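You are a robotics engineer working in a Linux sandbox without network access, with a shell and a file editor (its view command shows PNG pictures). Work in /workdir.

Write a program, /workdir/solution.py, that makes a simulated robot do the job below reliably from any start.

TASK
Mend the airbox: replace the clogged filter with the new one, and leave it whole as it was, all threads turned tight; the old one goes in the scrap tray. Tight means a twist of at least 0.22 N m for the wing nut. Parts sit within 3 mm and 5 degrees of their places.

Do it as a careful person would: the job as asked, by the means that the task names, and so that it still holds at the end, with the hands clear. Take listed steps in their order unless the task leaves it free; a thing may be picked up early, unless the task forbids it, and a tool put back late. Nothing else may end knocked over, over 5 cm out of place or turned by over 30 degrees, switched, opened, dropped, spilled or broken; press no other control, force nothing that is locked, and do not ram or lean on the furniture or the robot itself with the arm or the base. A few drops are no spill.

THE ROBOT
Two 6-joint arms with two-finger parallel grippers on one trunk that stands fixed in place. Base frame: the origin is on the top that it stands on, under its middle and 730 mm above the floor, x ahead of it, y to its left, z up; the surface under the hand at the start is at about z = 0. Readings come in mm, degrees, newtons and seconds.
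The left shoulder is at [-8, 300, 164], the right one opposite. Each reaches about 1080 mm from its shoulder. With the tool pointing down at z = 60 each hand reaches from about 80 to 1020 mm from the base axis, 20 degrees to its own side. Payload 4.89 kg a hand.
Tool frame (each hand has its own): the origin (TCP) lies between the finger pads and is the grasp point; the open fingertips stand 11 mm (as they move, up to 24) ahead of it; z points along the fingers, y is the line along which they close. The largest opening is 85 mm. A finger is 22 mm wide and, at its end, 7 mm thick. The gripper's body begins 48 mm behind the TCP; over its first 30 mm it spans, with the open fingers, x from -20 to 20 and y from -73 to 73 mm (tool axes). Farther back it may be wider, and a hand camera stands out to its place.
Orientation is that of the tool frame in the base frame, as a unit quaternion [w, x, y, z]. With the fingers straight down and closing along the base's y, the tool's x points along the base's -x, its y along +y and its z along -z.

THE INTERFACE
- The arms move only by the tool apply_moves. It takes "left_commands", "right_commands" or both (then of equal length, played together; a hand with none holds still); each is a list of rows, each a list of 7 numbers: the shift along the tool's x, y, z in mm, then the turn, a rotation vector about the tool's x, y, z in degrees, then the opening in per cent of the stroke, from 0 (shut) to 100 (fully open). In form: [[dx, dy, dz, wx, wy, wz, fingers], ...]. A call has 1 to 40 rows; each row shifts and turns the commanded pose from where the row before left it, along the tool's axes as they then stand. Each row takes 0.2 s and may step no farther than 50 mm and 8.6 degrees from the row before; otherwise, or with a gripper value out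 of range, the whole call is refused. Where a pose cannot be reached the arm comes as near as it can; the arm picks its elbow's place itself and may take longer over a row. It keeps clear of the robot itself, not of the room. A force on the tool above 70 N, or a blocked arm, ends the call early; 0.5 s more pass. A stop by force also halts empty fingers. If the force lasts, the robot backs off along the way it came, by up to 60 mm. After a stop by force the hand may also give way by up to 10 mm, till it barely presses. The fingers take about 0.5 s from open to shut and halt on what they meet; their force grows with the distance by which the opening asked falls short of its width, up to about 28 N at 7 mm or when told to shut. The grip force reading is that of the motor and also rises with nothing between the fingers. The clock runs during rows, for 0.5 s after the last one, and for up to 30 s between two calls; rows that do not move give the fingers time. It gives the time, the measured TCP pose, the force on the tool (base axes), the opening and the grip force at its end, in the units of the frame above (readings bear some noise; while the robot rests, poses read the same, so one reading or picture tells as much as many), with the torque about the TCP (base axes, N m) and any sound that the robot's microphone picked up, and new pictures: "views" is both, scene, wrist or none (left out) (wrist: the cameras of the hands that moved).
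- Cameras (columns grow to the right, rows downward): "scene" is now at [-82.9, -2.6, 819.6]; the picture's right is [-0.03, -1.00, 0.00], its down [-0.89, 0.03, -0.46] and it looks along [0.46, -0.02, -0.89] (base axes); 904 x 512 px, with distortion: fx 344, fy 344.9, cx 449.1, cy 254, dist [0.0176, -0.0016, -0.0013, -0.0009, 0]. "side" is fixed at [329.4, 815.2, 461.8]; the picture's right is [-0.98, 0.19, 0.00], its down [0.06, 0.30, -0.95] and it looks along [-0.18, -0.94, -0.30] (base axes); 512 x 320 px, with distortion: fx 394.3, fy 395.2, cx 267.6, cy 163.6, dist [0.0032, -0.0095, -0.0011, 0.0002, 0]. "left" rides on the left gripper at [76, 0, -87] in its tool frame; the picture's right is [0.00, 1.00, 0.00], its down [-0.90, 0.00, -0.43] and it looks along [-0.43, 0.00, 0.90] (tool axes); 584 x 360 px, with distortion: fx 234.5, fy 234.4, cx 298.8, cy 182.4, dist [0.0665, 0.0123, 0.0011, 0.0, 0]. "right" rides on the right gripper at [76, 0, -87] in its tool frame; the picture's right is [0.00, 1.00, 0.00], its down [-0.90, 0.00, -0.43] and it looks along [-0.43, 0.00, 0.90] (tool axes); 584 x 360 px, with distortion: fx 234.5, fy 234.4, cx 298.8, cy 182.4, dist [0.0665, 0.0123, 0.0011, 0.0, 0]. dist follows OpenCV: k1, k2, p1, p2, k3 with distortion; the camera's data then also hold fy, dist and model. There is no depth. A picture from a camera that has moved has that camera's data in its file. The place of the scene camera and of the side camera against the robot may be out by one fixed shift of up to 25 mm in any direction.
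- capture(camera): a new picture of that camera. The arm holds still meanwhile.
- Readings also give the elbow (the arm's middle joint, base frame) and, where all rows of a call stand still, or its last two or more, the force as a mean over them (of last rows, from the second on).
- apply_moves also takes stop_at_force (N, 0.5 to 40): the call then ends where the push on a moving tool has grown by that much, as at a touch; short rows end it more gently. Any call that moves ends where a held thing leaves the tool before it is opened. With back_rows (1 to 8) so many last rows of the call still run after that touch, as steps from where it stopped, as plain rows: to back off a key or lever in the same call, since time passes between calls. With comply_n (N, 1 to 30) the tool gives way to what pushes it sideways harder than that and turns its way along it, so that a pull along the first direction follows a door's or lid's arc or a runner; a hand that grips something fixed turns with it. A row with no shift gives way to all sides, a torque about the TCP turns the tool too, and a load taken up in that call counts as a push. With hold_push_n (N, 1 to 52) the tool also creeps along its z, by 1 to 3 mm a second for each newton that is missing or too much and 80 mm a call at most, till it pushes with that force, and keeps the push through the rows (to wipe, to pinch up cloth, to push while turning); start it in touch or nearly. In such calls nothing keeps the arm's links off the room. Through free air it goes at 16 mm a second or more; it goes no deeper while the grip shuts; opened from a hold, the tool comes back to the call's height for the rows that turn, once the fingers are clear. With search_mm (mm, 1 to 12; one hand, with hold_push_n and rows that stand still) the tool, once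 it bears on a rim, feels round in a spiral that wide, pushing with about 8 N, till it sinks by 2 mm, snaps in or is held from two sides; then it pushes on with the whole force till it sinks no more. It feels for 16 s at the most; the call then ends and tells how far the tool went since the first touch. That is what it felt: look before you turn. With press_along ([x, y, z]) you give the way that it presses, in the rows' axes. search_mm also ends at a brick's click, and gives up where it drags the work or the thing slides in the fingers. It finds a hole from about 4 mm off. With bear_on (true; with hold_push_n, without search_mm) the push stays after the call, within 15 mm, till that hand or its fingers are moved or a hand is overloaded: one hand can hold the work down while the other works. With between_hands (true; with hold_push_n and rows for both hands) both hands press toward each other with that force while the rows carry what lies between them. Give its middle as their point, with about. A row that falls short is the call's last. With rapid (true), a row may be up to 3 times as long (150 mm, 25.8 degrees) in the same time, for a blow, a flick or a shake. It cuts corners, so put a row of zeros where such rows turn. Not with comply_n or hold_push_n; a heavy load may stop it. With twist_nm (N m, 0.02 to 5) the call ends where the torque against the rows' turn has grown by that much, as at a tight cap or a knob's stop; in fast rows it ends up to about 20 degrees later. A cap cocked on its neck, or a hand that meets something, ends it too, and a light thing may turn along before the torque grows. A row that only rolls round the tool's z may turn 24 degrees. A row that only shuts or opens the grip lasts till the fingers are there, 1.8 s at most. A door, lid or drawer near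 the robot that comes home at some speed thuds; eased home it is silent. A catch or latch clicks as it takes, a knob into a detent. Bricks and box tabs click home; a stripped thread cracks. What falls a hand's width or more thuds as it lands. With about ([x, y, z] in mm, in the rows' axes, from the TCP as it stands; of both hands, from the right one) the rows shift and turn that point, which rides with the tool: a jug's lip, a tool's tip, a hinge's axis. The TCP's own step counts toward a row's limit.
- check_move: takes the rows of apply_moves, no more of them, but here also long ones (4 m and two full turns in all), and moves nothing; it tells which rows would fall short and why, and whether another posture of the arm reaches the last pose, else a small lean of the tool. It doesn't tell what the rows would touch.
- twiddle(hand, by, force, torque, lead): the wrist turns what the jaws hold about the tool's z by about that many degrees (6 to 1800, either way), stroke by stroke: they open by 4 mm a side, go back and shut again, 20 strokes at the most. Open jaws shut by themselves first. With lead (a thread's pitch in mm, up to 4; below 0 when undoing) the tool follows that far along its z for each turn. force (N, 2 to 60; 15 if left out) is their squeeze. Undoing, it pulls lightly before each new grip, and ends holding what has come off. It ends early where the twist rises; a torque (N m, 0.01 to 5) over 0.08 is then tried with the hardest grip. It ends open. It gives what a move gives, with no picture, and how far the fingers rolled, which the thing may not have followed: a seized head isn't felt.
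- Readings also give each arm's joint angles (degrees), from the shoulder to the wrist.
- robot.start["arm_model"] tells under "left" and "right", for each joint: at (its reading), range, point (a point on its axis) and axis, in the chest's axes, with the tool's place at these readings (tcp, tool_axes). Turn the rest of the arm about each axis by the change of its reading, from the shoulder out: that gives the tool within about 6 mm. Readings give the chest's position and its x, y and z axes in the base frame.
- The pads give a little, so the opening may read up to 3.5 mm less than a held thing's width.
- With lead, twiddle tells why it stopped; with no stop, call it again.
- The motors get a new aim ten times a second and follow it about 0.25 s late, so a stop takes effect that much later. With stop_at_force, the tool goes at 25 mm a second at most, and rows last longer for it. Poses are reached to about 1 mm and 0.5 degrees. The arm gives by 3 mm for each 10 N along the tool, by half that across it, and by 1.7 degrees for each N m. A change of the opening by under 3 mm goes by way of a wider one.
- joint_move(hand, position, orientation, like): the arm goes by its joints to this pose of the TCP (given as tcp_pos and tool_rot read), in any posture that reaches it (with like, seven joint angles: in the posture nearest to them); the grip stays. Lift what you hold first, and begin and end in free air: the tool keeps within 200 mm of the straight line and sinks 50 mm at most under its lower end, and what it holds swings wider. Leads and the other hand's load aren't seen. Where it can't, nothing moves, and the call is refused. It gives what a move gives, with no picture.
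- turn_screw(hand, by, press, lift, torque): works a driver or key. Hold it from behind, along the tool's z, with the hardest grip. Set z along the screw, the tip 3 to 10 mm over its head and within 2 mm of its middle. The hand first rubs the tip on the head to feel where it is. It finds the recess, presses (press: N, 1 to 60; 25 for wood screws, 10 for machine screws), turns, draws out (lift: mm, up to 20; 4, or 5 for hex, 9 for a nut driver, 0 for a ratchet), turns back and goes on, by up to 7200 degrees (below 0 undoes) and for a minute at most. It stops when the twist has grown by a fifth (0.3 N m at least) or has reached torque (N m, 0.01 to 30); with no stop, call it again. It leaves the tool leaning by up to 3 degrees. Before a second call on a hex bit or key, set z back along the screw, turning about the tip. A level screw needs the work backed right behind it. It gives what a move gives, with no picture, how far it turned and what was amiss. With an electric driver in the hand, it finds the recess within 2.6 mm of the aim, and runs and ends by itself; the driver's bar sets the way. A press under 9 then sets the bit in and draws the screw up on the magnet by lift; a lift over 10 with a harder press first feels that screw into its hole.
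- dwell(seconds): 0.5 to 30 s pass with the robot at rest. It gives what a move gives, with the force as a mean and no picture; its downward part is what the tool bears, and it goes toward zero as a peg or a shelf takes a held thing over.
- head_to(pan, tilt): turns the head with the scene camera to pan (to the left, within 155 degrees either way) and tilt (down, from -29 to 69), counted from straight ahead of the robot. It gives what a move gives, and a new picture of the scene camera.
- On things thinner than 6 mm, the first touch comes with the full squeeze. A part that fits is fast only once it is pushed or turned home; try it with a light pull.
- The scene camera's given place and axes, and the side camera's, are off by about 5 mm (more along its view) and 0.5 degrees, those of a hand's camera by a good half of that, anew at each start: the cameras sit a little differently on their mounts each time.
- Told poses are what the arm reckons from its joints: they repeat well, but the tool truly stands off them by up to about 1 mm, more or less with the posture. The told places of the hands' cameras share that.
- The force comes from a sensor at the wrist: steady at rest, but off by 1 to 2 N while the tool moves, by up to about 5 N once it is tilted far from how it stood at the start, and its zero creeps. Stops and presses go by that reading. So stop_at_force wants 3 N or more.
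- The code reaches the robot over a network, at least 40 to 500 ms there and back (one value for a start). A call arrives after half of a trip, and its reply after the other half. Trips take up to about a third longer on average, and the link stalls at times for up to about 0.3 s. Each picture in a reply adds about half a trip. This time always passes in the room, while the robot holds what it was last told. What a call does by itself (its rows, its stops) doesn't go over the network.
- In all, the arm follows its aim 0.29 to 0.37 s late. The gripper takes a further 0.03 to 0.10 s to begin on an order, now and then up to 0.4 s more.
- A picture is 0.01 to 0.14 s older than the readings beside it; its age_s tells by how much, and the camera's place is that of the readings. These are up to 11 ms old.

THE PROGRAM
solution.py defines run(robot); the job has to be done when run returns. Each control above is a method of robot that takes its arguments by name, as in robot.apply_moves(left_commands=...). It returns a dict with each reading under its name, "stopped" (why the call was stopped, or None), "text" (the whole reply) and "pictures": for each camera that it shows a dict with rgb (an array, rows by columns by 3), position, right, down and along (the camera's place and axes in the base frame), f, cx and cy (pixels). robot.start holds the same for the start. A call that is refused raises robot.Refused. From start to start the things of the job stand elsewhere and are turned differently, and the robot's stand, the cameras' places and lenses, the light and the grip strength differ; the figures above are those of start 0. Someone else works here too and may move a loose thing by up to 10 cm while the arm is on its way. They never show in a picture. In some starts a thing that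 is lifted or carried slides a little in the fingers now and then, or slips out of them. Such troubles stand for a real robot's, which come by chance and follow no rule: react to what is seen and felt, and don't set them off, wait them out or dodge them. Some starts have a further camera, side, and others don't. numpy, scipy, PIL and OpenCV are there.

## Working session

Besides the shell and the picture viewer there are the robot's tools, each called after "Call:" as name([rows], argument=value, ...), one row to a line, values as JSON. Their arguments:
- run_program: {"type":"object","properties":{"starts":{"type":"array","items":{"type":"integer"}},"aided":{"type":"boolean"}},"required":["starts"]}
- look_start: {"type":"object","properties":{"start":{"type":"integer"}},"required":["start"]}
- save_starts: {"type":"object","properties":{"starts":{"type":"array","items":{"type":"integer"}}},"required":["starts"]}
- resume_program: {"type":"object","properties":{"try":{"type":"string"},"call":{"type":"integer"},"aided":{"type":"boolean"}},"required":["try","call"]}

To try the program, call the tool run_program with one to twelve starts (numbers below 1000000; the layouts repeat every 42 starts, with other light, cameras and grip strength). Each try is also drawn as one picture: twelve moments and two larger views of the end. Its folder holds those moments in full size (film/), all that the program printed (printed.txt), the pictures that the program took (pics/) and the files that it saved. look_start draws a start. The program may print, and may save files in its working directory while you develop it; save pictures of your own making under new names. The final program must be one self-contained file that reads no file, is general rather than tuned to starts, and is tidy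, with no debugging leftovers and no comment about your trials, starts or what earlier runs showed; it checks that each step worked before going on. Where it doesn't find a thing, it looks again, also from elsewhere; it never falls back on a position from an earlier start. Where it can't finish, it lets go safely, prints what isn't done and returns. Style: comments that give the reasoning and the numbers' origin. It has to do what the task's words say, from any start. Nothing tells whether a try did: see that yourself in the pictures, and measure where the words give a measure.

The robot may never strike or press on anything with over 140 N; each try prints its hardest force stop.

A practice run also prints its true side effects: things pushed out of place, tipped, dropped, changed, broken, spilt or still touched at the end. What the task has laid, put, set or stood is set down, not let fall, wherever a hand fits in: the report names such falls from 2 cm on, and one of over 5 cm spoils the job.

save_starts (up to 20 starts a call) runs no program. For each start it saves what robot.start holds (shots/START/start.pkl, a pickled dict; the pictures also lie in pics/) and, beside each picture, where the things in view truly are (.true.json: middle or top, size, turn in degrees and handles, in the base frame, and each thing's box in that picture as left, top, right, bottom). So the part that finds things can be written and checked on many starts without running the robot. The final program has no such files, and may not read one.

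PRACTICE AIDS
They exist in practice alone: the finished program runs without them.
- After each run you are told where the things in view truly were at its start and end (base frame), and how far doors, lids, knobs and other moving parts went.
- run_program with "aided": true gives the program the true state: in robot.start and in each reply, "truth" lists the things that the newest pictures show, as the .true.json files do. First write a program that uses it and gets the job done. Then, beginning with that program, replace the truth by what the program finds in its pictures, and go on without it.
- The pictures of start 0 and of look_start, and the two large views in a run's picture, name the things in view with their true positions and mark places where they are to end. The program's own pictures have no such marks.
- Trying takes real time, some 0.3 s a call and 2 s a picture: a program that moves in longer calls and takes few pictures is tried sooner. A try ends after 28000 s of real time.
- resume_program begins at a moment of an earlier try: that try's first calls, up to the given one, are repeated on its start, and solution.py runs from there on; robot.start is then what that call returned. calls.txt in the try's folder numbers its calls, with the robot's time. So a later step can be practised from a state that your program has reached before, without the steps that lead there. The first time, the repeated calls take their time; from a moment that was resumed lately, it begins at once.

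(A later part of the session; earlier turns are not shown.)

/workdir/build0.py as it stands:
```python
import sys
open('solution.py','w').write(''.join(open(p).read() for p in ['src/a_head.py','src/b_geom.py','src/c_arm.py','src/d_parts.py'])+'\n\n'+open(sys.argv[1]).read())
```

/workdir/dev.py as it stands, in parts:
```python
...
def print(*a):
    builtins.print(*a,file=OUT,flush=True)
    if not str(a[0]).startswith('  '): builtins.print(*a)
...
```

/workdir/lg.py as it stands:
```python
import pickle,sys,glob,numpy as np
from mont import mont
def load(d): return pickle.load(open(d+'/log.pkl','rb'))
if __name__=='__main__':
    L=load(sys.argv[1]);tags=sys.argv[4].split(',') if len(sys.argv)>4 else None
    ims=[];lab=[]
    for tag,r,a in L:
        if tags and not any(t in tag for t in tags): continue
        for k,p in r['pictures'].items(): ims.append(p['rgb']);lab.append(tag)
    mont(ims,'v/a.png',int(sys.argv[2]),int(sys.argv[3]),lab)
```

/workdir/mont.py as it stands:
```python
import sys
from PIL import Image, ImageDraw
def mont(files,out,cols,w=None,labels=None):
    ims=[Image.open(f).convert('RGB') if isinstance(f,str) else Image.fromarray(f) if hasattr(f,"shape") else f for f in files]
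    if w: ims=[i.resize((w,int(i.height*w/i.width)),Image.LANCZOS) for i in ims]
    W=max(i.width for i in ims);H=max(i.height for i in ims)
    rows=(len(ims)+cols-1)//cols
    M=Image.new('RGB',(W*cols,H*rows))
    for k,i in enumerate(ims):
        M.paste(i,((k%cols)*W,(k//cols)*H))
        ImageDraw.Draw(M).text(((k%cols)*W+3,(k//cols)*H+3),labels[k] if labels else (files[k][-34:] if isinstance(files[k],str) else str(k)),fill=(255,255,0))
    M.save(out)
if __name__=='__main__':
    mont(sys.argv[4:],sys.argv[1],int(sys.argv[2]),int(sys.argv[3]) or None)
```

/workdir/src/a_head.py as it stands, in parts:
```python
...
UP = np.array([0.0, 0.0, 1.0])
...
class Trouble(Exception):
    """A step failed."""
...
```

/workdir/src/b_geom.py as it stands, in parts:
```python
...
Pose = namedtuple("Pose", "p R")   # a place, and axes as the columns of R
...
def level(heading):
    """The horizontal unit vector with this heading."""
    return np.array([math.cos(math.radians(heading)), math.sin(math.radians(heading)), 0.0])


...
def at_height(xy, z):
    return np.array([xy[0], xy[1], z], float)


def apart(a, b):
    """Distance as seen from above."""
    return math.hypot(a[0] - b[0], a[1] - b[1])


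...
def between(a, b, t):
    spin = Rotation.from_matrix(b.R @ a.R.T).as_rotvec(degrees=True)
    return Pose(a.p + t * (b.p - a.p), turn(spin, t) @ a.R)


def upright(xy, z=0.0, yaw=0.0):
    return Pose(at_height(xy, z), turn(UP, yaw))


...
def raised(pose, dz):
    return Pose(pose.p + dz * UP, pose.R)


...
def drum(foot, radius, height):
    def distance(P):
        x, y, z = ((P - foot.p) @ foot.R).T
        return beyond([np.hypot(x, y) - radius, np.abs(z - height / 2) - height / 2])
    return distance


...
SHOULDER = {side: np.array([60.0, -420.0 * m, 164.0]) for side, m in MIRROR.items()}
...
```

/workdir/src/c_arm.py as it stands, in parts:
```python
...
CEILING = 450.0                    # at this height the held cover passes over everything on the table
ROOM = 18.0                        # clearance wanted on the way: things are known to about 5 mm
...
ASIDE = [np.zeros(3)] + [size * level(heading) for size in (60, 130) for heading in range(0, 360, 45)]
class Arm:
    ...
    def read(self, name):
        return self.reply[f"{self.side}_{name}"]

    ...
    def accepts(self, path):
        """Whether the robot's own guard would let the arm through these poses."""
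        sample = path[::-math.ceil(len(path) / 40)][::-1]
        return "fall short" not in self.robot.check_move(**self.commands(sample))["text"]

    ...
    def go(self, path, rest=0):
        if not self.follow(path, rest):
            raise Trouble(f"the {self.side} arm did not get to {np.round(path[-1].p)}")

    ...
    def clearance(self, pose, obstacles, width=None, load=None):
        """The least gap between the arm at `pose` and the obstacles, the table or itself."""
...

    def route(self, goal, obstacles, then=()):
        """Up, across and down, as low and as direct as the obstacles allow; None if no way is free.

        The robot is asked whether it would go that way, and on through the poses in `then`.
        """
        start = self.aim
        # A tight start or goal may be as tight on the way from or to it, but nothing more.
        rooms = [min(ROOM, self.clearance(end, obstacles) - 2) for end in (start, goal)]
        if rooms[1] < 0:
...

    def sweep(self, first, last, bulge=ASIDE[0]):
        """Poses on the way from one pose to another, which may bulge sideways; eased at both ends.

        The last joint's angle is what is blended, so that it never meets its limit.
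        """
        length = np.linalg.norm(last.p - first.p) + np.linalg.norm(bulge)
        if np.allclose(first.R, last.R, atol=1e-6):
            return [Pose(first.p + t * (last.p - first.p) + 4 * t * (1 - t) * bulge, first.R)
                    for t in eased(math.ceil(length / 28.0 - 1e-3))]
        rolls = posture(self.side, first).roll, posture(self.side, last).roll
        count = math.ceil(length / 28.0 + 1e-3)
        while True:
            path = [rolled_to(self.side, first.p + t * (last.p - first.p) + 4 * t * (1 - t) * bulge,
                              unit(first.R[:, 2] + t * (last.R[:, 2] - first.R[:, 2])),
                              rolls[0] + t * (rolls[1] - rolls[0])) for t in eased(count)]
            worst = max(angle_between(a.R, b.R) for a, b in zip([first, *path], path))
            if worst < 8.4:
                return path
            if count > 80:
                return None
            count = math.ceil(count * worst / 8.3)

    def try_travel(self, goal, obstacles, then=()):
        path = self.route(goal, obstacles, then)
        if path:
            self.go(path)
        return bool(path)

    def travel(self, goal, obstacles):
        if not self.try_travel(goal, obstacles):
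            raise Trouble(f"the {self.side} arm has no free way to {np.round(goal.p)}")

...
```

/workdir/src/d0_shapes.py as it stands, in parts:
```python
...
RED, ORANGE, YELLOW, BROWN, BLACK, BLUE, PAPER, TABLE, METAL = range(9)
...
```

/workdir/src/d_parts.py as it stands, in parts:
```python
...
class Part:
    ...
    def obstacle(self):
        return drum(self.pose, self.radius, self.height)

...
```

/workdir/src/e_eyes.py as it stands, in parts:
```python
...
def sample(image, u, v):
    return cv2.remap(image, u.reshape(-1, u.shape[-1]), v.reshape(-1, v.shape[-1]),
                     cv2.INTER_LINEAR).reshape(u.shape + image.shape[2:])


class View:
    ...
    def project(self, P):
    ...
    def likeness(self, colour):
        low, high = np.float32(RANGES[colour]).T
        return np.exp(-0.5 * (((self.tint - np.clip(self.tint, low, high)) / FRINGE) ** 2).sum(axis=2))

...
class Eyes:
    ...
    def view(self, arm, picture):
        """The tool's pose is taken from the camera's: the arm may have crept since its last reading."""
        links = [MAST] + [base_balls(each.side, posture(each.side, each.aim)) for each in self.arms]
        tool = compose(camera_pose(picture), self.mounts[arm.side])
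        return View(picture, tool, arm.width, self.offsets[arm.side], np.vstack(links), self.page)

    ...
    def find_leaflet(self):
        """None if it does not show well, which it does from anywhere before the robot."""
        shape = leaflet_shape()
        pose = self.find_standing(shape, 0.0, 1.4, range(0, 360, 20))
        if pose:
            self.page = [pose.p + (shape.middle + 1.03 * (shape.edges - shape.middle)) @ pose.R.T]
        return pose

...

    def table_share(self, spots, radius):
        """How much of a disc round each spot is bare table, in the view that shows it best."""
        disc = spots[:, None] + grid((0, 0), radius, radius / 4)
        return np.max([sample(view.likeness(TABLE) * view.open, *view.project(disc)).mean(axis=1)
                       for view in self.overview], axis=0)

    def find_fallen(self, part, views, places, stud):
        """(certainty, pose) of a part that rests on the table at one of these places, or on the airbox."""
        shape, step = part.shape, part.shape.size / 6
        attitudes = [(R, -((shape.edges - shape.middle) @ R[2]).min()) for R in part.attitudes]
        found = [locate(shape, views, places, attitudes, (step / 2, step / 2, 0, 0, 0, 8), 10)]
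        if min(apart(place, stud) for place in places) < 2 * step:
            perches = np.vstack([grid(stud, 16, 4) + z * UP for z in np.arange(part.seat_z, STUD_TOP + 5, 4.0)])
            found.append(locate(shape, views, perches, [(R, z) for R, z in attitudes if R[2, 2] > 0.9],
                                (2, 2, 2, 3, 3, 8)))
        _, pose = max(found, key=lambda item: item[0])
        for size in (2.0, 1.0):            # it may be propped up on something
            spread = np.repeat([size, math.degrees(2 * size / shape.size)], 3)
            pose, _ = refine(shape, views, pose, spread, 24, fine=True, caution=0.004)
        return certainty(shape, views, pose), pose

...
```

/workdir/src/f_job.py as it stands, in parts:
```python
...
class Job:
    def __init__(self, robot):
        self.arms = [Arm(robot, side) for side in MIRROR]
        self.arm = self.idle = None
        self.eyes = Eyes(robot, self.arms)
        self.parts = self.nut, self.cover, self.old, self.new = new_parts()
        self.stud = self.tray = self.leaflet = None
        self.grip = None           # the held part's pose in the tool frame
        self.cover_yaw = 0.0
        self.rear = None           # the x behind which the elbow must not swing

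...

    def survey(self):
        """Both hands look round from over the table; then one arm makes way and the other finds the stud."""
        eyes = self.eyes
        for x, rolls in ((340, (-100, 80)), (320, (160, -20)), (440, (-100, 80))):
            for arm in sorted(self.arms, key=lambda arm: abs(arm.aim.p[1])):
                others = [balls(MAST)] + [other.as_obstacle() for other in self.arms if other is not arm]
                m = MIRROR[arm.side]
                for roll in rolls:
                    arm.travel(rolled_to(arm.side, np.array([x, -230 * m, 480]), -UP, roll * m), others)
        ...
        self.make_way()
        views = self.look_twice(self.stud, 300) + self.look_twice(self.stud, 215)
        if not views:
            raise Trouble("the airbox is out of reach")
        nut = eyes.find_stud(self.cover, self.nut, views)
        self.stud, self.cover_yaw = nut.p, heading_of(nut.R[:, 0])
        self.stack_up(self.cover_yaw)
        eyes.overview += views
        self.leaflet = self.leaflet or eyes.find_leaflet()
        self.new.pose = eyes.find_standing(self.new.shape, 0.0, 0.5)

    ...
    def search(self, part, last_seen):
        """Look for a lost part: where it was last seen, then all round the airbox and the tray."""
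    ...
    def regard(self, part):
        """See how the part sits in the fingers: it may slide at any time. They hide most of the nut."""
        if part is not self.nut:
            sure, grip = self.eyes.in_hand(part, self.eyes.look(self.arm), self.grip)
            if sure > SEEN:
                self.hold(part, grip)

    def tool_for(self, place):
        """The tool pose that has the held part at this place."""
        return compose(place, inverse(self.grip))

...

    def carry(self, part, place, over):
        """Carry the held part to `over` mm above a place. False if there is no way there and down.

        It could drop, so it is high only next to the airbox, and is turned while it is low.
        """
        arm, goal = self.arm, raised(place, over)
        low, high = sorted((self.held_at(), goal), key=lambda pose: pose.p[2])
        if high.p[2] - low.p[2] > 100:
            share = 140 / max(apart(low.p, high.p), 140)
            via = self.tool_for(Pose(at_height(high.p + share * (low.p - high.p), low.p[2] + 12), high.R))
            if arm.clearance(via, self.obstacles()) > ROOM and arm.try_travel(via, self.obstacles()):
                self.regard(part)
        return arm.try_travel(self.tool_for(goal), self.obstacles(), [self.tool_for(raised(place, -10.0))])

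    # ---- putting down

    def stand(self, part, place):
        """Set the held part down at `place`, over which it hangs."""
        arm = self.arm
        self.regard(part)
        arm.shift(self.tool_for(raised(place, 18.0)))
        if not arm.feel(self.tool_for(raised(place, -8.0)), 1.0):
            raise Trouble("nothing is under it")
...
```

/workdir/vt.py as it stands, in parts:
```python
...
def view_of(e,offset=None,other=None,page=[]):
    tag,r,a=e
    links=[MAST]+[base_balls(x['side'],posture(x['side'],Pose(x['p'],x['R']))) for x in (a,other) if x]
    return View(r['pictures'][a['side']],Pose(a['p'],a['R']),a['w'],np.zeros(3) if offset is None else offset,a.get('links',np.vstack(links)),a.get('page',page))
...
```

```bash
cd /workdir; for s in 16 27 81 47; do echo == $s; grep -B7 -A6 "left the tool" runs/034_start$s/out.txt | cut -c1-190; done
```

```text
== 16
   389.9 #24 find_again new filter . False -> (1.24, [  79.6 -275.6    0. ]/y0/t0) 
   396.1 #25 find_again new filter . False -> (1.18, [  79.5 -275.8    0. ]/y0/t0) 
   399.9 #25 close_on new filter (., 56.00, 46.00) -> None @[  79.8 -274.8   65.7]/y105/t180 w53.9 r2 F[0.5 0.1 1.6] T0.01
   402.5 #25 lift new filter -> None @[  79.6 -274.7  105.2]/y105/t180 w53.9 r2 F[ 0.5 -0.3 -1.2] T-0.01
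   402.5 #26 in_hand new filter . [ 0.3 -0.  65.4]/y105/t180 -> (0.95, [ 0.1 -0.  66.4]/y105/t179) 
   402.5 #26 take new filter -> None @[  79.6 -274.7  105.2]/y105/t180 w53.9 r2 F[ 0.5 -0.3 -1.2] T-0.01
   405.0 #27 in_hand new filter . [ 0.1 -0.  66.4]/y105/t179 -> (0.98, [-0.6 -0.  66.9]/y105/t179) 
   stop 408.8 [ -38.9 -234.3  175.1]/y105/t180 stopped in row 10 (left hand): the held thing left the tool; the commanded pose is now the []
   408.8 #27 carry new filter [130.3 -99.9  78. ]/y0/t0 113.00 -> RAISED @[ -38.9 -234.3  175.1]/y105/t180 w0.0 r12 F[ 0.2 -0.4 -0.3] T0.01
   408.8 #27 fit new filter -> RAISED @[ -38.9 -234.3  175.1]/y105/t180 w0.0 r12 F[ 0.2 -0.4 -0.3] T0.01
new filter: it slipped out of the fingers
   414.1 #27 let_go new filter -> [ -38.9 -234.3  175.1] @[ -38.9 -233.7  229.2]/y105/t180 w22.0 r12 F[ 0.   0.1 -0.7] T-0.01
   426.6 #29 find_fallen new filter . . [130.3 -99.9 194.7] -> (0.17, [  42.4 -354.8   61.7]/y6/t160) 
   440.8 #31 find_fallen new filter . . [130.3 -99.9 194.7] -> (0.05, [ 58.4 366.4  66.8]/y-13/t177) 
== 27
   268.6 #12 stand cover [ 367.3 -299.5    0. ]/y150/t0 -> None @[ 366.1 -300.6  151.3]/y150/t179 w59.6 r27 F[-1.2 -0.2 -0.1] T-0.01
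   268.6 #13 find_again cover . False -> (1.30, [ 365.6 -300.     0. ]/y150/t0) 
   268.6 #13 make_way clogged filter -> None @[ 366.1 -300.6  151.3]/y150/t179 w59.6 r27 F[-1.2 -0.2 -0.1] T-0.01
   292.2 #13 close_on clogged filter (., 56.00, 46.00) -> None @[129.8 -99.1 145.5]/y105/t168 w53.6 r-8 F[-0.8  0.  -0.5] T0.04
   297.6 #13 lift clogged filter -> None @[129.9 -98.6 257.9]/y105/t168 w53.6 r-8 F[-0.5 -0.4 -1.1] T0.0
   297.6 #14 in_hand clogged filter . [13.1  0.  66.3]/y15/t168 -> (1.00, [12.1  0.  67. ]/y15/t168) 
   297.6 #14 take clogged filter -> None @[129.9 -98.6 257.9]/y105/t168 w53.6 r-8 F[-0.5 -0.4 -1.1] T0.0
   stop 302.2 [134.8  42.1 127.3]/y105/t167 stopped in row 11 (left hand): the held thing left the tool; the commanded pose is now the []
   302.2 #14 carry clogged filter [141.8 229.4   4. ]/y-120/t0 44.00 -> RAISED @[134.8  42.1 127.3]/y105/t167 w0.0 r-20 F[-0.8  0.1  0.5] T0.04
clogged filter: it slipped out of the fingers
   307.1 #14 let_go clogged filter -> [134.8  42.1 127.3] @[131.9  53.2 180.2]/y105/t167 w22.0 r-20 F[-0.6  0.3 -0.4] T0.02
   319.6 #16 find_fallen clogged filter . . [ 129.8 -100.2  194.5] -> (1.55, [57.2 56.2 26.6]/y62/t89) 
   332.7 #18 find_fallen clogged filter . . [ 129.8 -100.2  194.5] -> (1.05, [55.9 55.1 26.8]/y63/t91) 
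   332.7 #18 look_closely clogged filter [57.2 56.2 26.6]/y62/t89 -> True @[ 86.6  40.2 114.7]/y69/t180 w85.2 r-45 F[-0.7  0.7  0.2] T0.01
== 81
   372.3 #24 make_way cover -> None @[170.  100.6 199.3]/y-120/t180 w75.2 r-4 F[ 0.8 -1.1 -0.8] T0.01
   376.4 #25 find_again cover . False -> (1.51, [305.2 -59.9   0. ]/y60/t0) 
   380.6 #26 find_again cover . False -> (1.16, [304.9 -60.4   0. ]/y60/t0) 
   384.2 #26 close_on cover (., 38.00, 74.00) -> None @[305.6 -60.2  96.3]/y-120/t180 w37.3 r22 F[-0.1 -0.8  0.9] T0.01
   386.6 #26 lift cover -> None @[305.3 -60.4 136.3]/y-120/t180 w37.3 r22 F[ 1.1 -0.4 -1.9] T0.0
   386.6 #27 in_hand cover . [-0.1 -0.  96.2]/y180/t180 -> (0.97, [ 0.2  0.  96.6]/y180/t180) 
   386.6 #27 take cover -> None @[305.3 -60.4 136.3]/y-120/t180 w37.3 r22 F[ 1.1 -0.4 -1.9] T0.0
   stop 389.5 [304.2 -57.8 286.7]/y-120/t180 stopped in row 8 (right hand): the held thing left the tool; the commanded pose is now the []
   389.5 #27 carry cover [170.3 100.2  78. ]/y90/t0 113.00 -> RAISED @[304.2 -57.8 286.7]/y-120/t180 w0.0 r22 F[ 1.  -0.1 -0.2] T0.0
   389.5 #27 fit cover -> RAISED @[304.2 -57.8 286.7]/y-120/t180 w0.0 r22 F[ 1.  -0.1 -0.2] T0.0
cover: it slipped out of the fingers
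   391.3 #27 let_go cover -> [304.2 -57.8 286.7] @[304.3 -58.  286.6]/y-120/t180 w22.1 r22 F[ 0.6 -0.3 -0.2] T0.0
   403.3 #29 find_fallen cover . . [170.3 100.2 194.5] -> (0.14, [184.5  12.8  27.7]/y-177/t81) 
   414.6 #31 find_fallen cover . . [170.3 100.2 194.5] -> (-0.00, [  67.7 -402.8   90.1]/y-6/t180) 
== 47
   263.1 #12 stand cover [305.7  47.6   0. ]/y120/t0 -> None @[306.4  47.  152.6]/y120/t179 w59.5 r-20 F[-0.4  1.1 -0.3] T0.02
   263.1 #13 find_again cover . False -> (1.34, [305.7  48.    0. ]/y120/t0) 
   263.1 #13 make_way clogged filter -> None @[306.4  47.  152.6]/y120/t179 w59.5 r-20 F[-0.4  1.1 -0.3] T0.02
   284.6 #13 close_on clogged filter (., 56.00, 46.00) -> None @[128.9 -98.9 145.6]/y105/t168 w53.6 r-8 F[-0.3 -0.1 -0.6] T0.03
   290.2 #13 lift clogged filter -> None @[128.7 -98.3 257.9]/y105/t168 w53.2 r-8 F[-0.8  0.2 -1.2] T0.02
   290.2 #14 in_hand clogged filter . [12.4  0.  66.2]/y15/t168 -> (0.78, [16.3 -0.  83.4]/y15/t168) 
   290.2 #14 take clogged filter -> None @[128.7 -98.3 257.9]/y105/t168 w53.2 r-8 F[-0.8  0.2 -1.2] T0.02
   stop 295.5 [136.8  41.7 145.2]/y104/t168 stopped in row 14 (left hand): the held thing left the tool; the commanded pose is now the []
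   295.5 #14 carry clogged filter [146.4 226.    4. ]/y-90/t0 44.00 -> RAISED @[136.8  41.7 145.2]/y104/t168 w0.0 r-20 F[ 0.1  0.1 -0.5] T0.03
clogged filter: it slipped out of the fingers
   300.5 #14 let_go clogged filter -> [136.8  41.7 145.2] @[133.5  52.2 199.1]/y104/t168 w22.0 r-20 F[ 0.1  0.1 -0.4] T0.01
   312.5 #16 find_fallen clogged filter . . [ 129.5 -100.2  194.9] -> (1.79, [137.1  39.9  -1. ]/y8/t1) 
   324.5 #18 find_fallen clogged filter . . [ 129.5 -100.2  194.9] -> (1.15, [191.5  53.9  -0.4]/y-7/t1) 
   324.5 #18 look_closely clogged filter [137.1  39.9  -1. ]/y8/t1 -> True @[136.5  40.1 120.5]/y32/t180 w85.2 r-90 F[-0.4 -0.4  0.1] T0.02
--
   359.2 #24 make_way new filter -> None @[146.3 213.3 125.7]/y-90/t168 w77.2 r133 F[ 0.2 -0.3 -0.5] T0.02
   369.4 #25 find_again new filter . False -> (1.32, [ 157.1 -231.     0. ]/y0/t0) 
   375.0 #26 find_again new filter . False -> (1.20, [ 157.4 -230.9    0. ]/y0/t0) 
   378.5 #26 close_on new filter (., 56.00, 46.00) -> None @[ 157.4 -231.1   66.1]/y120/t180 w55.6 r10 F[ 0.1 -0.2  0.2] T0.02
   381.0 #26 lift new filter -> None @[ 157.3 -231.1  105.9]/y120/t180 w55.6 r10 F[-0.2 -0.7 -1.4] T0.0
   381.0 #27 in_hand new filter . [ 0.3  0.  65.7]/y120/t180 -> (1.00, [ 1.2 -0.  66.3]/y120/t179) 
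   381.0 #27 take new filter -> None @[ 157.3 -231.1  105.9]/y120/t180 w55.6 r10 F[-0.2 -0.7 -1.4] T0.0
   stop 383.6 [ 157.5 -231.1  118.3]/y120/t179 stopped in row 2 (left hand): the held thing left the tool; the commanded pose is now the  []
   383.6 #27 carry new filter [ 129.5 -100.2   78. ]/y0/t0 113.00 -> RAISED @[ 157.5 -231.1  118.3]/y120/t179 w0.0 r10 F[-0.7  0.  -0.7] T0.01
   383.6 #27 fit new filter -> RAISED @[ 157.5 -231.1  118.3]/y120/t179 w0.0 r10 F[-0.7  0.  -0.7] T0.01
new filter: it slipped out of the fingers
   388.6 #27 let_go new filter -> [ 157.5 -231.1  118.3] @[ 157.2 -230.6  173.6]/y120/t179 w22.0 r10 F[ 0.   0.6 -0.8] T0.01
   401.6 #29 find_fallen new filter . . [ 129.5 -100.2  194.9] -> (2.42, [ 160.  -227.2    0.5]/y5/t1) 
   412.7 #31 find_fallen new filter . . [ 129.5 -100.2  194.9] -> (2.45, [ 161.  -227.2   -0.3]/y5/t0) 
--
   464.1 #38 make_way cover -> None @[ 128.9 -100.8  198.7]/y75/t180 w76.8 r-38 F[-0.3 -0.8 -0.3] T0.0
   467.7 #39 find_again cover . False -> (1.35, [306.  48.   0.]/y120/t0) 
   474.6 #40 find_again cover . False -> (1.13, [306.3  48.3   0. ]/y120/t0) 
   483.6 #40 close_on cover (., 38.00, 74.00) -> None @[306.9  48.8  96.4]/y120/t180 w37.2 r-21 F[ 0.2 -0.8  0.4] T0.01
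   486.1 #40 lift cover -> None @[306.3  49.3 136.1]/y120/t180 w37.2 r-21 F[-0.2 -0.2 -2. ] T0.01
   486.1 #41 in_hand cover . [-0.3 -0.  96.2]/y-0/t180 -> (0.93, [-0.7 -0.  97. ]/y0/t179) 
   486.1 #41 take cover -> None @[306.3  49.3 136.1]/y120/t180 w37.2 r-21 F[-0.2 -0.2 -2. ] T0.01
   stop 488.6 [306.4  48.7 276.8]/y120/t180 stopped in row 8 (left hand): the held thing left the tool; the commanded pose is now the  []
   488.6 #41 carry cover [ 129.5 -100.2   78. ]/y90/t0 113.00 -> RAISED @[306.4  48.7 276.8]/y120/t180 w0.0 r-21 F[-0.2 -0.4 -0.3] T0.02
   488.6 #41 fit cover -> RAISED @[306.4  48.7 276.8]/y120/t180 w0.0 r-21 F[-0.2 -0.4 -0.3] T0.02
cover: it slipped out of the fingers
   490.5 #41 let_go cover -> [306.4  48.7 276.8] @[306.6  48.8 276.7]/y120/t180 w22.0 r-21 F[-0.4 -0.7  0.1] T0.02
   502.1 #43 find_fallen cover . . [ 129.5 -100.2  194.9] -> (2.69, [281.7  31.6   0.4]/y-39/t1) 
   512.9 #45 find_fallen cover . . [ 129.5 -100.2  194.9] -> (2.43, [281.3  32.    0.1]/y-18/t0) 
```

```bash
cd /workdir && grep -B4 -A8 "no longer" runs/034_start{23,59,70}/out.txt | cut -c17-200;  python3 -c "
import pickle,glob,numpy as np
np.set_printoptions(precision=2,suppress=True,linewidth=200)
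S=np.vstack([pickle.load(open(f,'rb')) for f in glob.glob('runs/034_*/set.pkl')])
print(len(S)); print(np.bincount(S[:,0].astype(int)))
b=S[S[:,0]>=5]
print('full retries: xy',np.percentile(np.hypot(b[:,1],b[:,2]),[10,50,90,100]),'z',np.percentile(b[:,3],[0,10,50,90,100]),'ang',np.percentile(b[:,4],[10,50,90,100]))
"
```

```text
/out.txt-   423.1 #30 make_way wing nut -> None @[170.  100.4 230.1]/y-90/t180 w59.5 r27 F[1.  0.3 0.1] T0.01
/out.txt-   431.1 #31 find_again wing nut . False -> (0.76, [292.9 245.4   0. ]/y-30/t0) 
/out.txt-   437.3 #32 find_again wing nut . False -> (0.02, [366.1 172.1   0. ]/y-123/t0) 
/out.txt-   437.3 #32 take wing nut -> RAISED @[291.4 246.3  26.1]/y-30/t180 w36.8 r90 F[0.6 0.1 0.1] T0.02
/out.txt:wing nut: it is no longer there
/out.txt-   443.0 #32 let_go wing nut -> [291.7 245.7   0. ] @[291.5 246.   81.3]/y-30/t180 w58.8 r90 F[ 1.   0.2 -0.5] T-0.02
/out.txt-   460.0 #34 find_fallen wing nut . . [169.9 100.  194.4] -> (0.84, [304.1 329.8  -0.1]/y150/t2) 
/out.txt-   475.1 #36 find_fallen wing nut . . [169.9 100.  194.4] -> (1.37, [304.2 330.9  -0.9]/y149/t2) 
/out.txt-   475.1 #36 look_closely wing nut [304.1 329.8  -0.1]/y150/t2 -> True @[363.8 330.5  88.3]/y-77/t180 w85.2 r45 F[ 0.8 -0.2 -0.4] T0.0
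/out.txt-   475.1 #36 search wing nut [291.7 245.7   0. ] -> None @[363.8 330.5  88.3]/y-77/t180 w85.2 r45 F[ 0.8 -0.2 -0.4] T0.0
/out.txt-   475.1 #36 make_way wing nut -> None @[363.8 330.5  88.3]/y-77/t180 w85.2 r45 F[ 0.8 -0.2 -0.4] T0.0
/out.txt-   481.8 #37 find_again wing nut . False -> (0.81, [304.2 330.5   0. ]/y150/t0) 
/out.txt-   489.4 #38 find_again wing nut . False -> (0.81, [305.3 329.7   0. ]/y150/t0) 

/out.txt-   394.2 #31 make_way wing nut -> None @[369.7   0.  230. ]/y-135/t180 w59.7 r6 F[-0.3  0.3 -0.3] T0.0
/out.txt-   397.8 #32 find_again wing nut . False -> (0.89, [492.4 143.6   0. ]/y29/t0) 
/out.txt-   404.7 #33 find_again wing nut . False -> (0.19, [477.3  86.5  -0. ]/y-141/t0) 
/out.txt-   404.7 #33 take wing nut -> RAISED @[492.4 144.   26.6]/y-150/t180 w36.7 r-12 F[ 0.  -0.4  0.2] T0.02
/out.txt:wing nut: it is no longer there
/out.txt-   409.9 #33 let_go wing nut -> [492.7 144.2   0. ] @[493.2 144.3  81.4]/y-150/t180 w58.8 r-12 F[ 0.  -0.1  0. ] T0.01
/out.txt-   422.5 #35 find_fallen wing nut . . [370.1   0.3 194.3] -> (0.98, [478.6  85.    2.3]/y13/t3) 
/out.txt-   435.3 #37 find_fallen wing nut . . [370.1   0.3 194.3] -> (1.45, [478.5  85.1  -1.4]/y15/t1) 
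/out.txt-   435.3 #37 look_closely wing nut [478.6  85.    2.3]/y13/t3 -> True @[479.1  85.1  90.8]/y129/t180 w85.2 r-90 F[0.  0.3 0.4] T0.02
/out.txt-   435.3 #37 search wing nut [492.7 144.2   0. ] -> None @[479.1  85.1  90.8]/y129/t180 w85.2 r-90 F[0.  0.3 0.4] T0.02
/out.txt-   435.3 #37 make_way wing nut -> None @[479.1  85.1  90.8]/y129/t180 w85.2 r-90 F[0.  0.3 0.4] T0.02
/out.txt-   447.4 #38 find_again wing nut . False -> (0.94, [479.7  85.5  -0. ]/y14/t0) 
/out.txt-   454.3 #39 find_again wing nut . False -> (0.78, [480.1  85.5  -0. ]/y15/t0) 

/out.txt-   397.9 #30 find_again wing nut . False -> (0.88, [301.9 183.6  -0. ]/y4/t0) 
/out.txt-   408.6 #32 find_fallen wing nut . . [169.7 100.4 194.4] -> (0.12, [303.3 155.7  -1. ]/y140/t17) 
/out.txt-   408.6 #32 look_closely wing nut [301.9 183.6  -0. ]/y4/t0 -> False @[301.2 183.6  88.5]/y146/t180 w85.3 r-90 F[-0.6  0.5 -0.4] T0.0
/out.txt-   408.6 #32 take wing nut -> RAISED @[301.2 183.6  88.5]/y146/t180 w85.3 r-90 F[-0.6  0.5 -0.4] T0.0
/out.txt:wing nut: it is no longer there
/out.txt-   413.9 #32 let_go wing nut -> [301.9 183.6  88.3] @[301.2 183.3 142.8]/y146/t180 w85.3 r-90 F[-0.6  0.5 -1. ] T0.01
/out.txt-   423.2 #34 find_fallen wing nut . . [169.7 100.4 194.4] -> (1.16, [305.8 154.3   0.3]/y10/t3) 
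/out.txt-   435.9 #36 find_fallen wing nut . . [169.7 100.4 194.4] -> (1.48, [306.7 154.8  -1.7]/y10/t1) 
/out.txt-   435.9 #36 look_closely wing nut [305.8 154.3   0.3]/y10/t3 -> True @[305.8 154.7  88.5]/y145/t180 w85.3 r-90 F[-0.7  0.6  0. ] T0.02
/out.txt-   435.9 #36 search wing nut [301.9 183.6  88.3] -> None @[305.8 154.7  88.5]/y145/t180 w85.3 r-90 F[-0.7  0.6  0. ] T0.02
/out.txt-   435.9 #36 make_way wing nut -> None @[305.8 154.7  88.5]/y145/t180 w85.3 r-90 F[-0.7  0.6  0. ] T0.02
/out.txt-   447.5 #37 find_again wing nut . False -> (0.97, [307.  155.3   0. ]/y11/t0) 
/out.txt-   454.5 #38 find_again wing nut . False -> (1.02, [307.4 155.3   0. ]/y10/t0) 
359
[  0 225  53  37  16  28]
full retries: xy [0.18 0.49 0.7  0.82] z [-0.66 -0.5  -0.13  0.5   0.7 ] ang [0.16 0.34 1.39 1.62]
```

```bash
cd /workdir && python3 - <<'E'
import glob,re
for f in sorted(glob.glob('runs/03[234]_*/out.txt')):
    L=open(f).read().split('\n')
    for i,l in enumerate(L):
        if 'slipped out' in l and not l.startswith(' '):
            part=l.split(':')[0]
            st=[x for x in L[:i] if x.strip().startswith('stop') or 'RAISED' in x][-3:]
            at=re.search(r'@(\[.*?\])',st[-1]).group(1)
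            step=[x.split()[2] for x in L[max(0,i-3):i] if 'RAISED' in x]
            found=[x for x in L[i:i+40] if 'find_fallen' in x]
            ok=[x for x in L[i:i+60] if 'look_closely' in x and 'True' in x]
            res=re.search(r'(\[[^\]]*\]/y-?\d+/t\d+) ->',ok[0]).group(1) if ok else 'LOST'
            print(f[5:17],part,step,at,'->',res)
E
cat > t32.py <<'E'
from vt import *
L=load('runs/034_start27')
print([(k,e[0]) for k,e in enumerate(L)][14:24])
E
python3 t32.py; sed -n '/look_closely clogged/,$p' runs/034_start27/out.txt | cut -c1-170 | head -20
```

```text
033_start1/o cover ['carry', 'fit'] [169.8   5.  287.5] -> [121.3  32.6   0.5]/y12/t0
033_start1/o cover ['lift', 'take'] [121.6  35.7 128.4] -> [119.4  34.6   0.1]/y-13/t1
033_start16/ wing nut ['carry', 'screw_on'] [130.6 -98.6 223.5] -> [ 227.7 -155.2    2.3]/y21/t4
033_start20/ wing nut ['carry', 'screw_on'] [ 234.4 -192.2  110.1] -> [ 237.7 -196.8   -0.7]/y2/t1
033_start27/ cover ['stand'] [ 350.9 -288.   131.6] -> [ 352.5 -288.5   -1. ]/y9/t0
033_start27/ wing nut ['carry', 'screw_on'] [173.7  23.2 224.6] -> [179.8  32.1  -0.4]/y20/t2
033_start38/ cover ['carry'] [ 353.5 -340.   133.1] -> [ 380.7 -355.6   -0.2]/y-12/t0
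033_start6/o cover ['lift', 'take'] [ 129.5 -100.9  207.5] -> [ 134.  -115.4   80.9]/y35/t30
033_start6/o cover ['carry', 'fit'] [ 313.  -319.2  288.7] -> [ 328.9 -339.     0.1]/y-0/t0
033_start9/o cover ['stand'] [227.7  65.  132.5] -> [225.1  69.7  -0.5]/y9/t1
034_start16/ wing nut ['carry'] [ 294.3 -196.1   62.9] -> [ 295.3 -195.7    2. ]/y-0/t9
034_start16/ new filter ['carry', 'fit'] [ -38.9 -234.3  175.1] -> LOST
034_start27/ clogged filter ['carry'] [134.8  42.1 127.3] -> [57.2 56.2 26.6]/y62/t89
034_start47/ clogged filter ['carry'] [136.8  41.7 145.2] -> [137.1  39.9  -1. ]/y8/t1
034_start47/ new filter ['carry', 'fit'] [ 157.5 -231.1  118.3] -> [ 160.  -227.2    0.5]/y5/t1
034_start47/ cover ['carry', 'fit'] [306.4  48.7 276.8] -> [281.7  31.6   0.4]/y-39/t1
034_start81/ cover ['carry', 'fit'] [304.2 -57.8 286.7] -> LOST
[(14, 'regard clogged filter/take clogged filter'), (15, 'look_twice/search clogged filter'), (16, 'look_twice/search clogged filter'), (17, 'look_twice/look_closely clogged filter/search clogged filter'), (18, 'look_twice/look_closely clogged filter/search clogged filter'), (19, 'look_twice/search clogged filter'), (20, 'look_twice/search clogged filter'), (21, 'look_twice/look_closely clogged filter/search clogged filter'), (22, 'look_twice/look_closely clogged filter/search clogged filter'), (23, 'look_twice/search clogged filter')]
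   332.7 #18 look_closely clogged filter [57.2 56.2 26.6]/y62/t89 -> True @[ 86.6  40.2 114.7]/y69/t180 w85.2 r-45 F[-0.7  0.7  0.2] T0.01
   332.7 #18 search clogged filter [134.8  42.1 127.3] -> None @[ 86.6  40.2 114.7]/y69/t180 w85.2 r-45 F[-0.7  0.7  0.2] T0.01
   332.7 #18 make_way clogged filter -> None @[ 86.6  40.2 114.7]/y69/t180 w85.2 r-45 F[-0.7  0.7  0.2] T0.01
   332.7 #18 take clogged filter -> RAISED @[ 86.6  40.2 114.7]/y69/t180 w85.2 r-45 F[-0.7  0.7  0.2] T0.01
clogged filter: there is no way to it
   338.4 #18 let_go clogged filter -> [55.9 55.1 26.8] @[ 86.2  40.3 170.1]/y70/t180 w85.2 r-45 F[-0.4  0.3  0.4] T-0.01
   352.1 #20 find_fallen clogged filter . . [ 129.8 -100.2  194.5] -> (1.79, [56.1 55.4 27.8]/y63/t89) 
   367.2 #22 find_fallen clogged filter . . [ 129.8 -100.2  194.5] -> (0.96, [56.  54.9 27.4]/y63/t91) 
   367.2 #22 look_closely clogged filter [56.1 55.4 27.8]/y63/t89 -> True @[ 85.8  40.2 116. ]/y-111/t180 w85.2 r135 F[-0.9  0.9  0.3] T-0.01
   367.2 #22 search clogged filter [55.9 55.1 26.8] -> None @[ 85.8  40.2 116. ]/y-111/t180 w85.2 r135 F[-0.9  0.9  0.3] T-0.01
   367.2 #22 make_way clogged filter -> None @[ 85.8  40.2 116. ]/y-111/t180 w85.2 r135 F[-0.9  0.9  0.3] T-0.01
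   367.2 #22 take clogged filter -> RAISED @[ 85.8  40.2 116. ]/y-111/t180 w85.2 r135 F[-0.9  0.9  0.3] T-0.01
clogged filter: there is no way to it
   372.9 #22 let_go clogged filter -> [56.  54.9 27.4] @[ 86.4  40.4 171.5]/y-111/t180 w85.2 r135 F[-0.8  0.7 -0.6] T0.0
   387.1 #24 find_fallen clogged filter . . [ 129.8 -100.2  194.5] -> (1.80, [56.3 55.3 26.4]/y63/t89) 
   402.2 #26 find_fallen clogged filter . . [ 129.8 -100.2  194.5] -> (1.03, [55.7 55.1 27.7]/y64/t91) 
   402.2 #26 look_closely clogged filter [56.3 55.3 26.4]/y63/t89 -> True @[ 86.2  40.2 115. ]/y-111/t180 w85.2 r135 F[-1.   0.7  0. ] T0.0
   402.2 #26 search clogged filter [56.  54.9 27.4] -> None @[ 86.2  40.2 115. ]/y-111/t180 w85.2 r135 F[-1.   0.7  0. ] T0.0
   402.2 #26 make_way clogged filter -> None @[ 86.2  40.2 115. ]/y-111/t180 w85.2 r135 F[-1.   0.7  0. ] T0.0
   402.2 #26 take clogged filter -> RAISED @[ 86.2  40.2 115. ]/y-111/t180 w85.2 r135 F[-1.   0.7  0. ] T0.0
```

```bash
cd /workdir && cat > t33.py <<'E'
from vt import *
def find_table(views):
    points = np.array([[(x, y, 0.0) for x in range(-800, 801, 10)] for y in range(-800, 801, 10)])
    seen = np.sum([sample(view.likeness(TABLE) * view.open, *view.project(points)) > 0.7 for view in views], axis=0)
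    patches = cv2.morphologyEx(np.uint8(seen > 1), cv2.MORPH_OPEN, np.ones((5, 5), np.uint8))
    outlines,_=cv2.findContours(patches,cv2.RETR_EXTERNAL,cv2.CHAIN_APPROX_SIMPLE)
    big=[o for o in outlines if cv2.contourArea(o)>200]
    hull=cv2.convexHull(np.vstack(big))
    return seen,hull
ims=[];lab=[]
for d in sorted(glob.glob('runs/03[34]_*')):
    L=load(d);V=[view_of(e) for e in L if e[0]=='start' or 'survey' in e[0]]
    seen,hull=find_table(V)
    im=cv2.cvtColor(np.uint8(np.minimum(seen*50,255)),cv2.COLOR_GRAY2RGB);cv2.polylines(im,[hull],True,(255,0,0))
    h=hull[:,0]*10-800
    ims.append(im);lab.append(d[5:]+f' {h.min(0)} {h.max(0)}')
mont(ims,'v/a.png',6,260,lab)
E
OMP_NUM_THREADS=1 python3 t33.py
```

```text
(no output)
```

View /workdir/v/a.png

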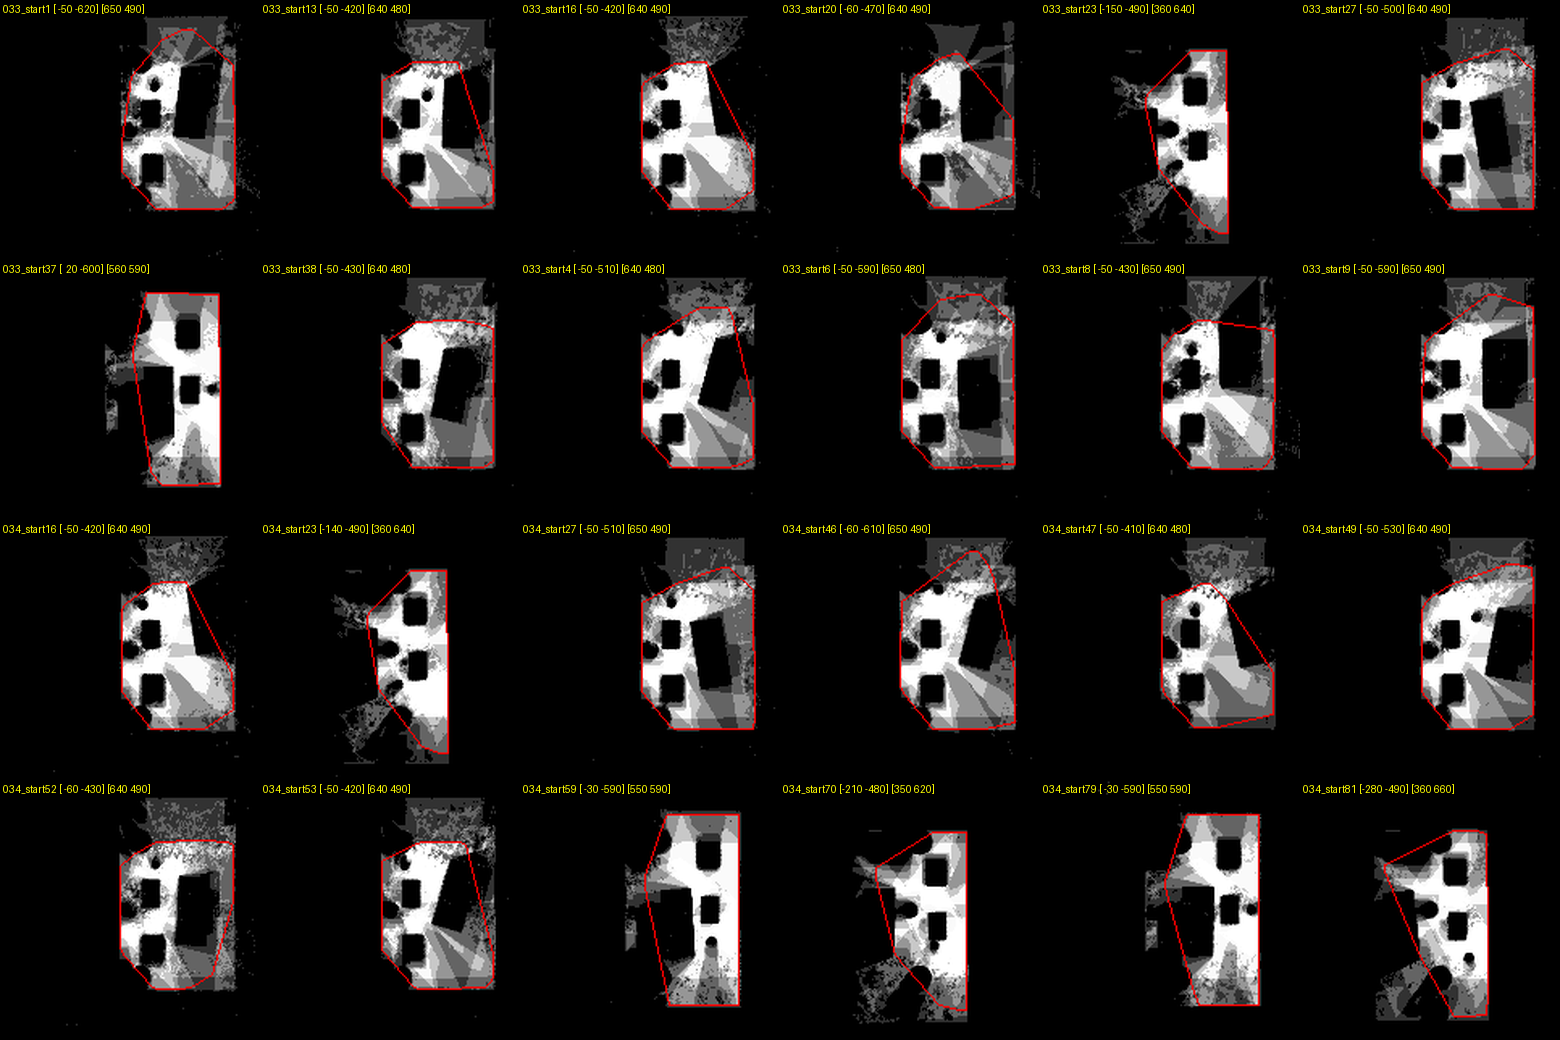

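```bash
cd /workdir && cp -r src src_034 && cat > ed.py <<'E'
def sub(path,a,b):
    s=open(path).read();assert s.count(a)==1,(path,s.count(a),a);open(path,'w').write(s.replace(a,b))
def cut(path,a,b,new):
    "replace from a up to (not incl.) b"
    s=open(path).read();i=s.index(a);j=s.index(b,i+1) if b else len(s);open(path,'w').write(s[:i]+new+s[j:])
h='src/a_head.py';g='src/b_geom.py';c='src/c_arm.py';sh='src/d0_shapes.py';d='src/d_parts.py';e='src/e_eyes.py';f='src/f_job.py'
E
python3 - <<'E'
from ed import *
cut(e,'    def table_share(','    def find_fallen(','''    def find_table(self):
        """The least and the greatest x and y of the table top, on which the robot stands square."""
        points = np.array([[(x, y, 0.0) for x in range(-800, 801, 10)] for y in range(-800, 801, 10)])
        votes = sum(sample(view.likeness(TABLE) * view.open, *view.project(points)) > 0.7 for view in self.overview)
        bare = points[cv2.morphologyEx(np.uint8(votes > 1), cv2.MORPH_OPEN, np.ones((7, 7), np.uint8)) > 0, :2]
        if not len(bare):
            raise Trouble("the table does not show")
        return bare.min(axis=0), bare.max(axis=0)

''')
cut(c,'    def route(','    def sweep(','''    def routes(self, start, goal, obstacles, ceiling=CEILING):
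        """The free ways up, across and down, the lowest and most direct first."""
        # A tight start or goal may be as tight on the way from or to it, but nothing more.
        rooms = [min(ROOM, self.clearance(end, obstacles) - 2) for end in (start, goal)]
        if rooms[1] < 0:
            return

        def is_clear(path, room):
            return all(self.clearance(pose, obstacles) >= room for pose in path)

        def climb(end, other, room, height):
            """From one end to the crossing height, after a step aside if something hangs over it."""
            for aside in sorted(ASIDE, key=lambda step: 1.5 * np.linalg.norm(step) + apart(end.p + step, other.p)):
                foot, top = Pose(end.p + aside, end.R), Pose(at_height(end.p + aside, max(end.p[2], height)), end.R)
                path = [end] + self.sweep(end, foot) + self.sweep(foot, top)
                if is_clear(path, room):
                    return path
            return None
        heights = np.arange(min(max(start.p[2], goal.p[2]), ceiling), ceiling + 1, 30.0)
        climbs = {}
        for height, via in sorted(product(heights, ASIDE), key=lambda way: way[0] + np.linalg.norm(way[1])):
            if height not in climbs:
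                climbs[height] = climb(start, goal, rooms[0], height), climb(goal, start, rooms[1], height)
            up, down = climbs[height]
            across = self.sweep(up[-1], down[-1], via) if up and down else None
            if across is not None and is_clear(across, max(min(rooms), 0)):
                yield up[1:] + across + down[-2::-1] or [goal]

''')
cut(c,'    def try_travel(','    def travel(','''    def try_travel(self, goal, obstacles, then=()):
        """Take the first free way that the robot would go, and on through the poses in `then`."""
        for path in islice(self.routes(self.aim, goal, obstacles), 4):
            if self.accepts(path + list(then)):
                self.go(path)
                return True
        return False

''')
sub(f,"self.stud = self.tray = self.leaflet = None","self.stud = self.tray = self.leaflet = self.table = None")
sub(f,"        self.leaflet = self.leaflet or eyes.find_leaflet()\n","        self.leaflet, self.table = self.leaflet or eyes.find_leaflet(), eyes.find_table()\n")
sub(f,'''    def survey(self):''','''    def free_spots(self, part, radii, toward):
        """Places on the table round the airbox: those with room, far from its edges and near `toward` first."""
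        spots = np.array([at_height(self.stud, 0) + r * level(h) for r in radii for h in range(0, 360, 10)])
        feet = [drum(upright(foot), 170, 200) for foot in SHOULDER.values()]
        plate = drum(upright(self.stud), 100, 8)
        free = np.min([obstacle(spots + 10 * UP) for obstacle in [*self.obstacles(), plate, *feet]], axis=0)
        inland = np.minimum(spots[:, :2] - self.table[0], self.table[1] - spots[:, :2]).min(axis=1)
        merit = (np.minimum(free - part.radius, 60) + 0.4 * np.minimum(inland, 200)
                 - 0.15 * np.linalg.norm(spots - at_height(toward, 0), axis=1))
        usable = (inland > part.radius + 20) & (spots[:, 0] > 90)     # the cameras see little behind the shoulders
        return spots[usable][np.argsort(-merit[usable])]

    def survey(self):''')
cut(f,'    def carry(','    # ---- putting down','''    def carry(self, part, place, over):
        """Carry the held part to `over` mm above a place. False if there is no way there and down.

        It could drop and roll, so it is high only between the stud and a free spot beside the airbox.
        """
        arm, goal, obstacles = self.arm, raised(place, over), self.obstacles()
        low, high = sorted((arm.aim, self.tool_for(goal)), key=lambda tool: tool.p[2])
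        if high.p[2] - low.p[2] > 100:
            lead = at_height(high.R @ self.grip.p, 0)
            for spot in self.free_spots(part, [part.radius + 102], low.p):
                foot, top = (Pose(at_height(spot, z) - lead, high.R) for z in (low.p[2] + 5, high.p[2]))
                if (all(arm.clearance(tool, obstacles) > ROOM for tool in (foot, between(foot, top, 0.5), top))
                        and any(arm.routes(low, foot, obstacles, foot.p[2] + 30)) and arm.try_travel(foot, obstacles)):
                    self.regard(part)
                    break
        return arm.try_travel(self.tool_for(goal), obstacles, [self.tool_for(raised(place, -10.0))])

''')
E
sed -n '/def set_aside/,/def scrap/p' src/f_job.py
```

```text
    def set_aside(self, part):
        """Stand it on free table, near the airbox and well apart from everything."""
        spots = np.array([at_height(self.stud, 0) + r * level(h)
                          for r in range(150, 311, 20) for h in range(0, 360, 10)])
        spots = spots[spots[:, 0] > 90]        # behind the shoulders the cameras have seen little
        plate, feet = drum(upright(self.stud), 110, 8), [drum(upright(foot), 170, 200) for foot in SHOULDER.values()]
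        free = np.min([obstacle(spots + 10 * UP) for obstacle in [*self.obstacles(), plate, *feet]], axis=0)
        merit = np.minimum(free - part.radius, 60) - 0.1 * np.linalg.norm(spots - at_height(self.stud, 0), axis=1)
        merit += 100 * self.eyes.table_share(spots, part.radius + 45)
        if part is self.nut and self.on_stud(self.cover) and self.old in self.stack():
            merit -= 50 * (np.linalg.norm(spots - spots[merit.argmax()], axis=1) < 130)    # kept for the cover
        for spot in spots[np.argsort(-merit)[:60]]:
            for room, yaw in self.headings(spot, (0, 45), self.obstacles())[:1]:
                if room > ROOM and self.carry(part, upright(spot, 0.0, yaw), 35.0):
                    self.stand(part, upright(spot, 0.0, yaw))
                    self.has_moved(part)
                    return
        raise Trouble("there is no free place for it")

    def scrap(self, part):
```

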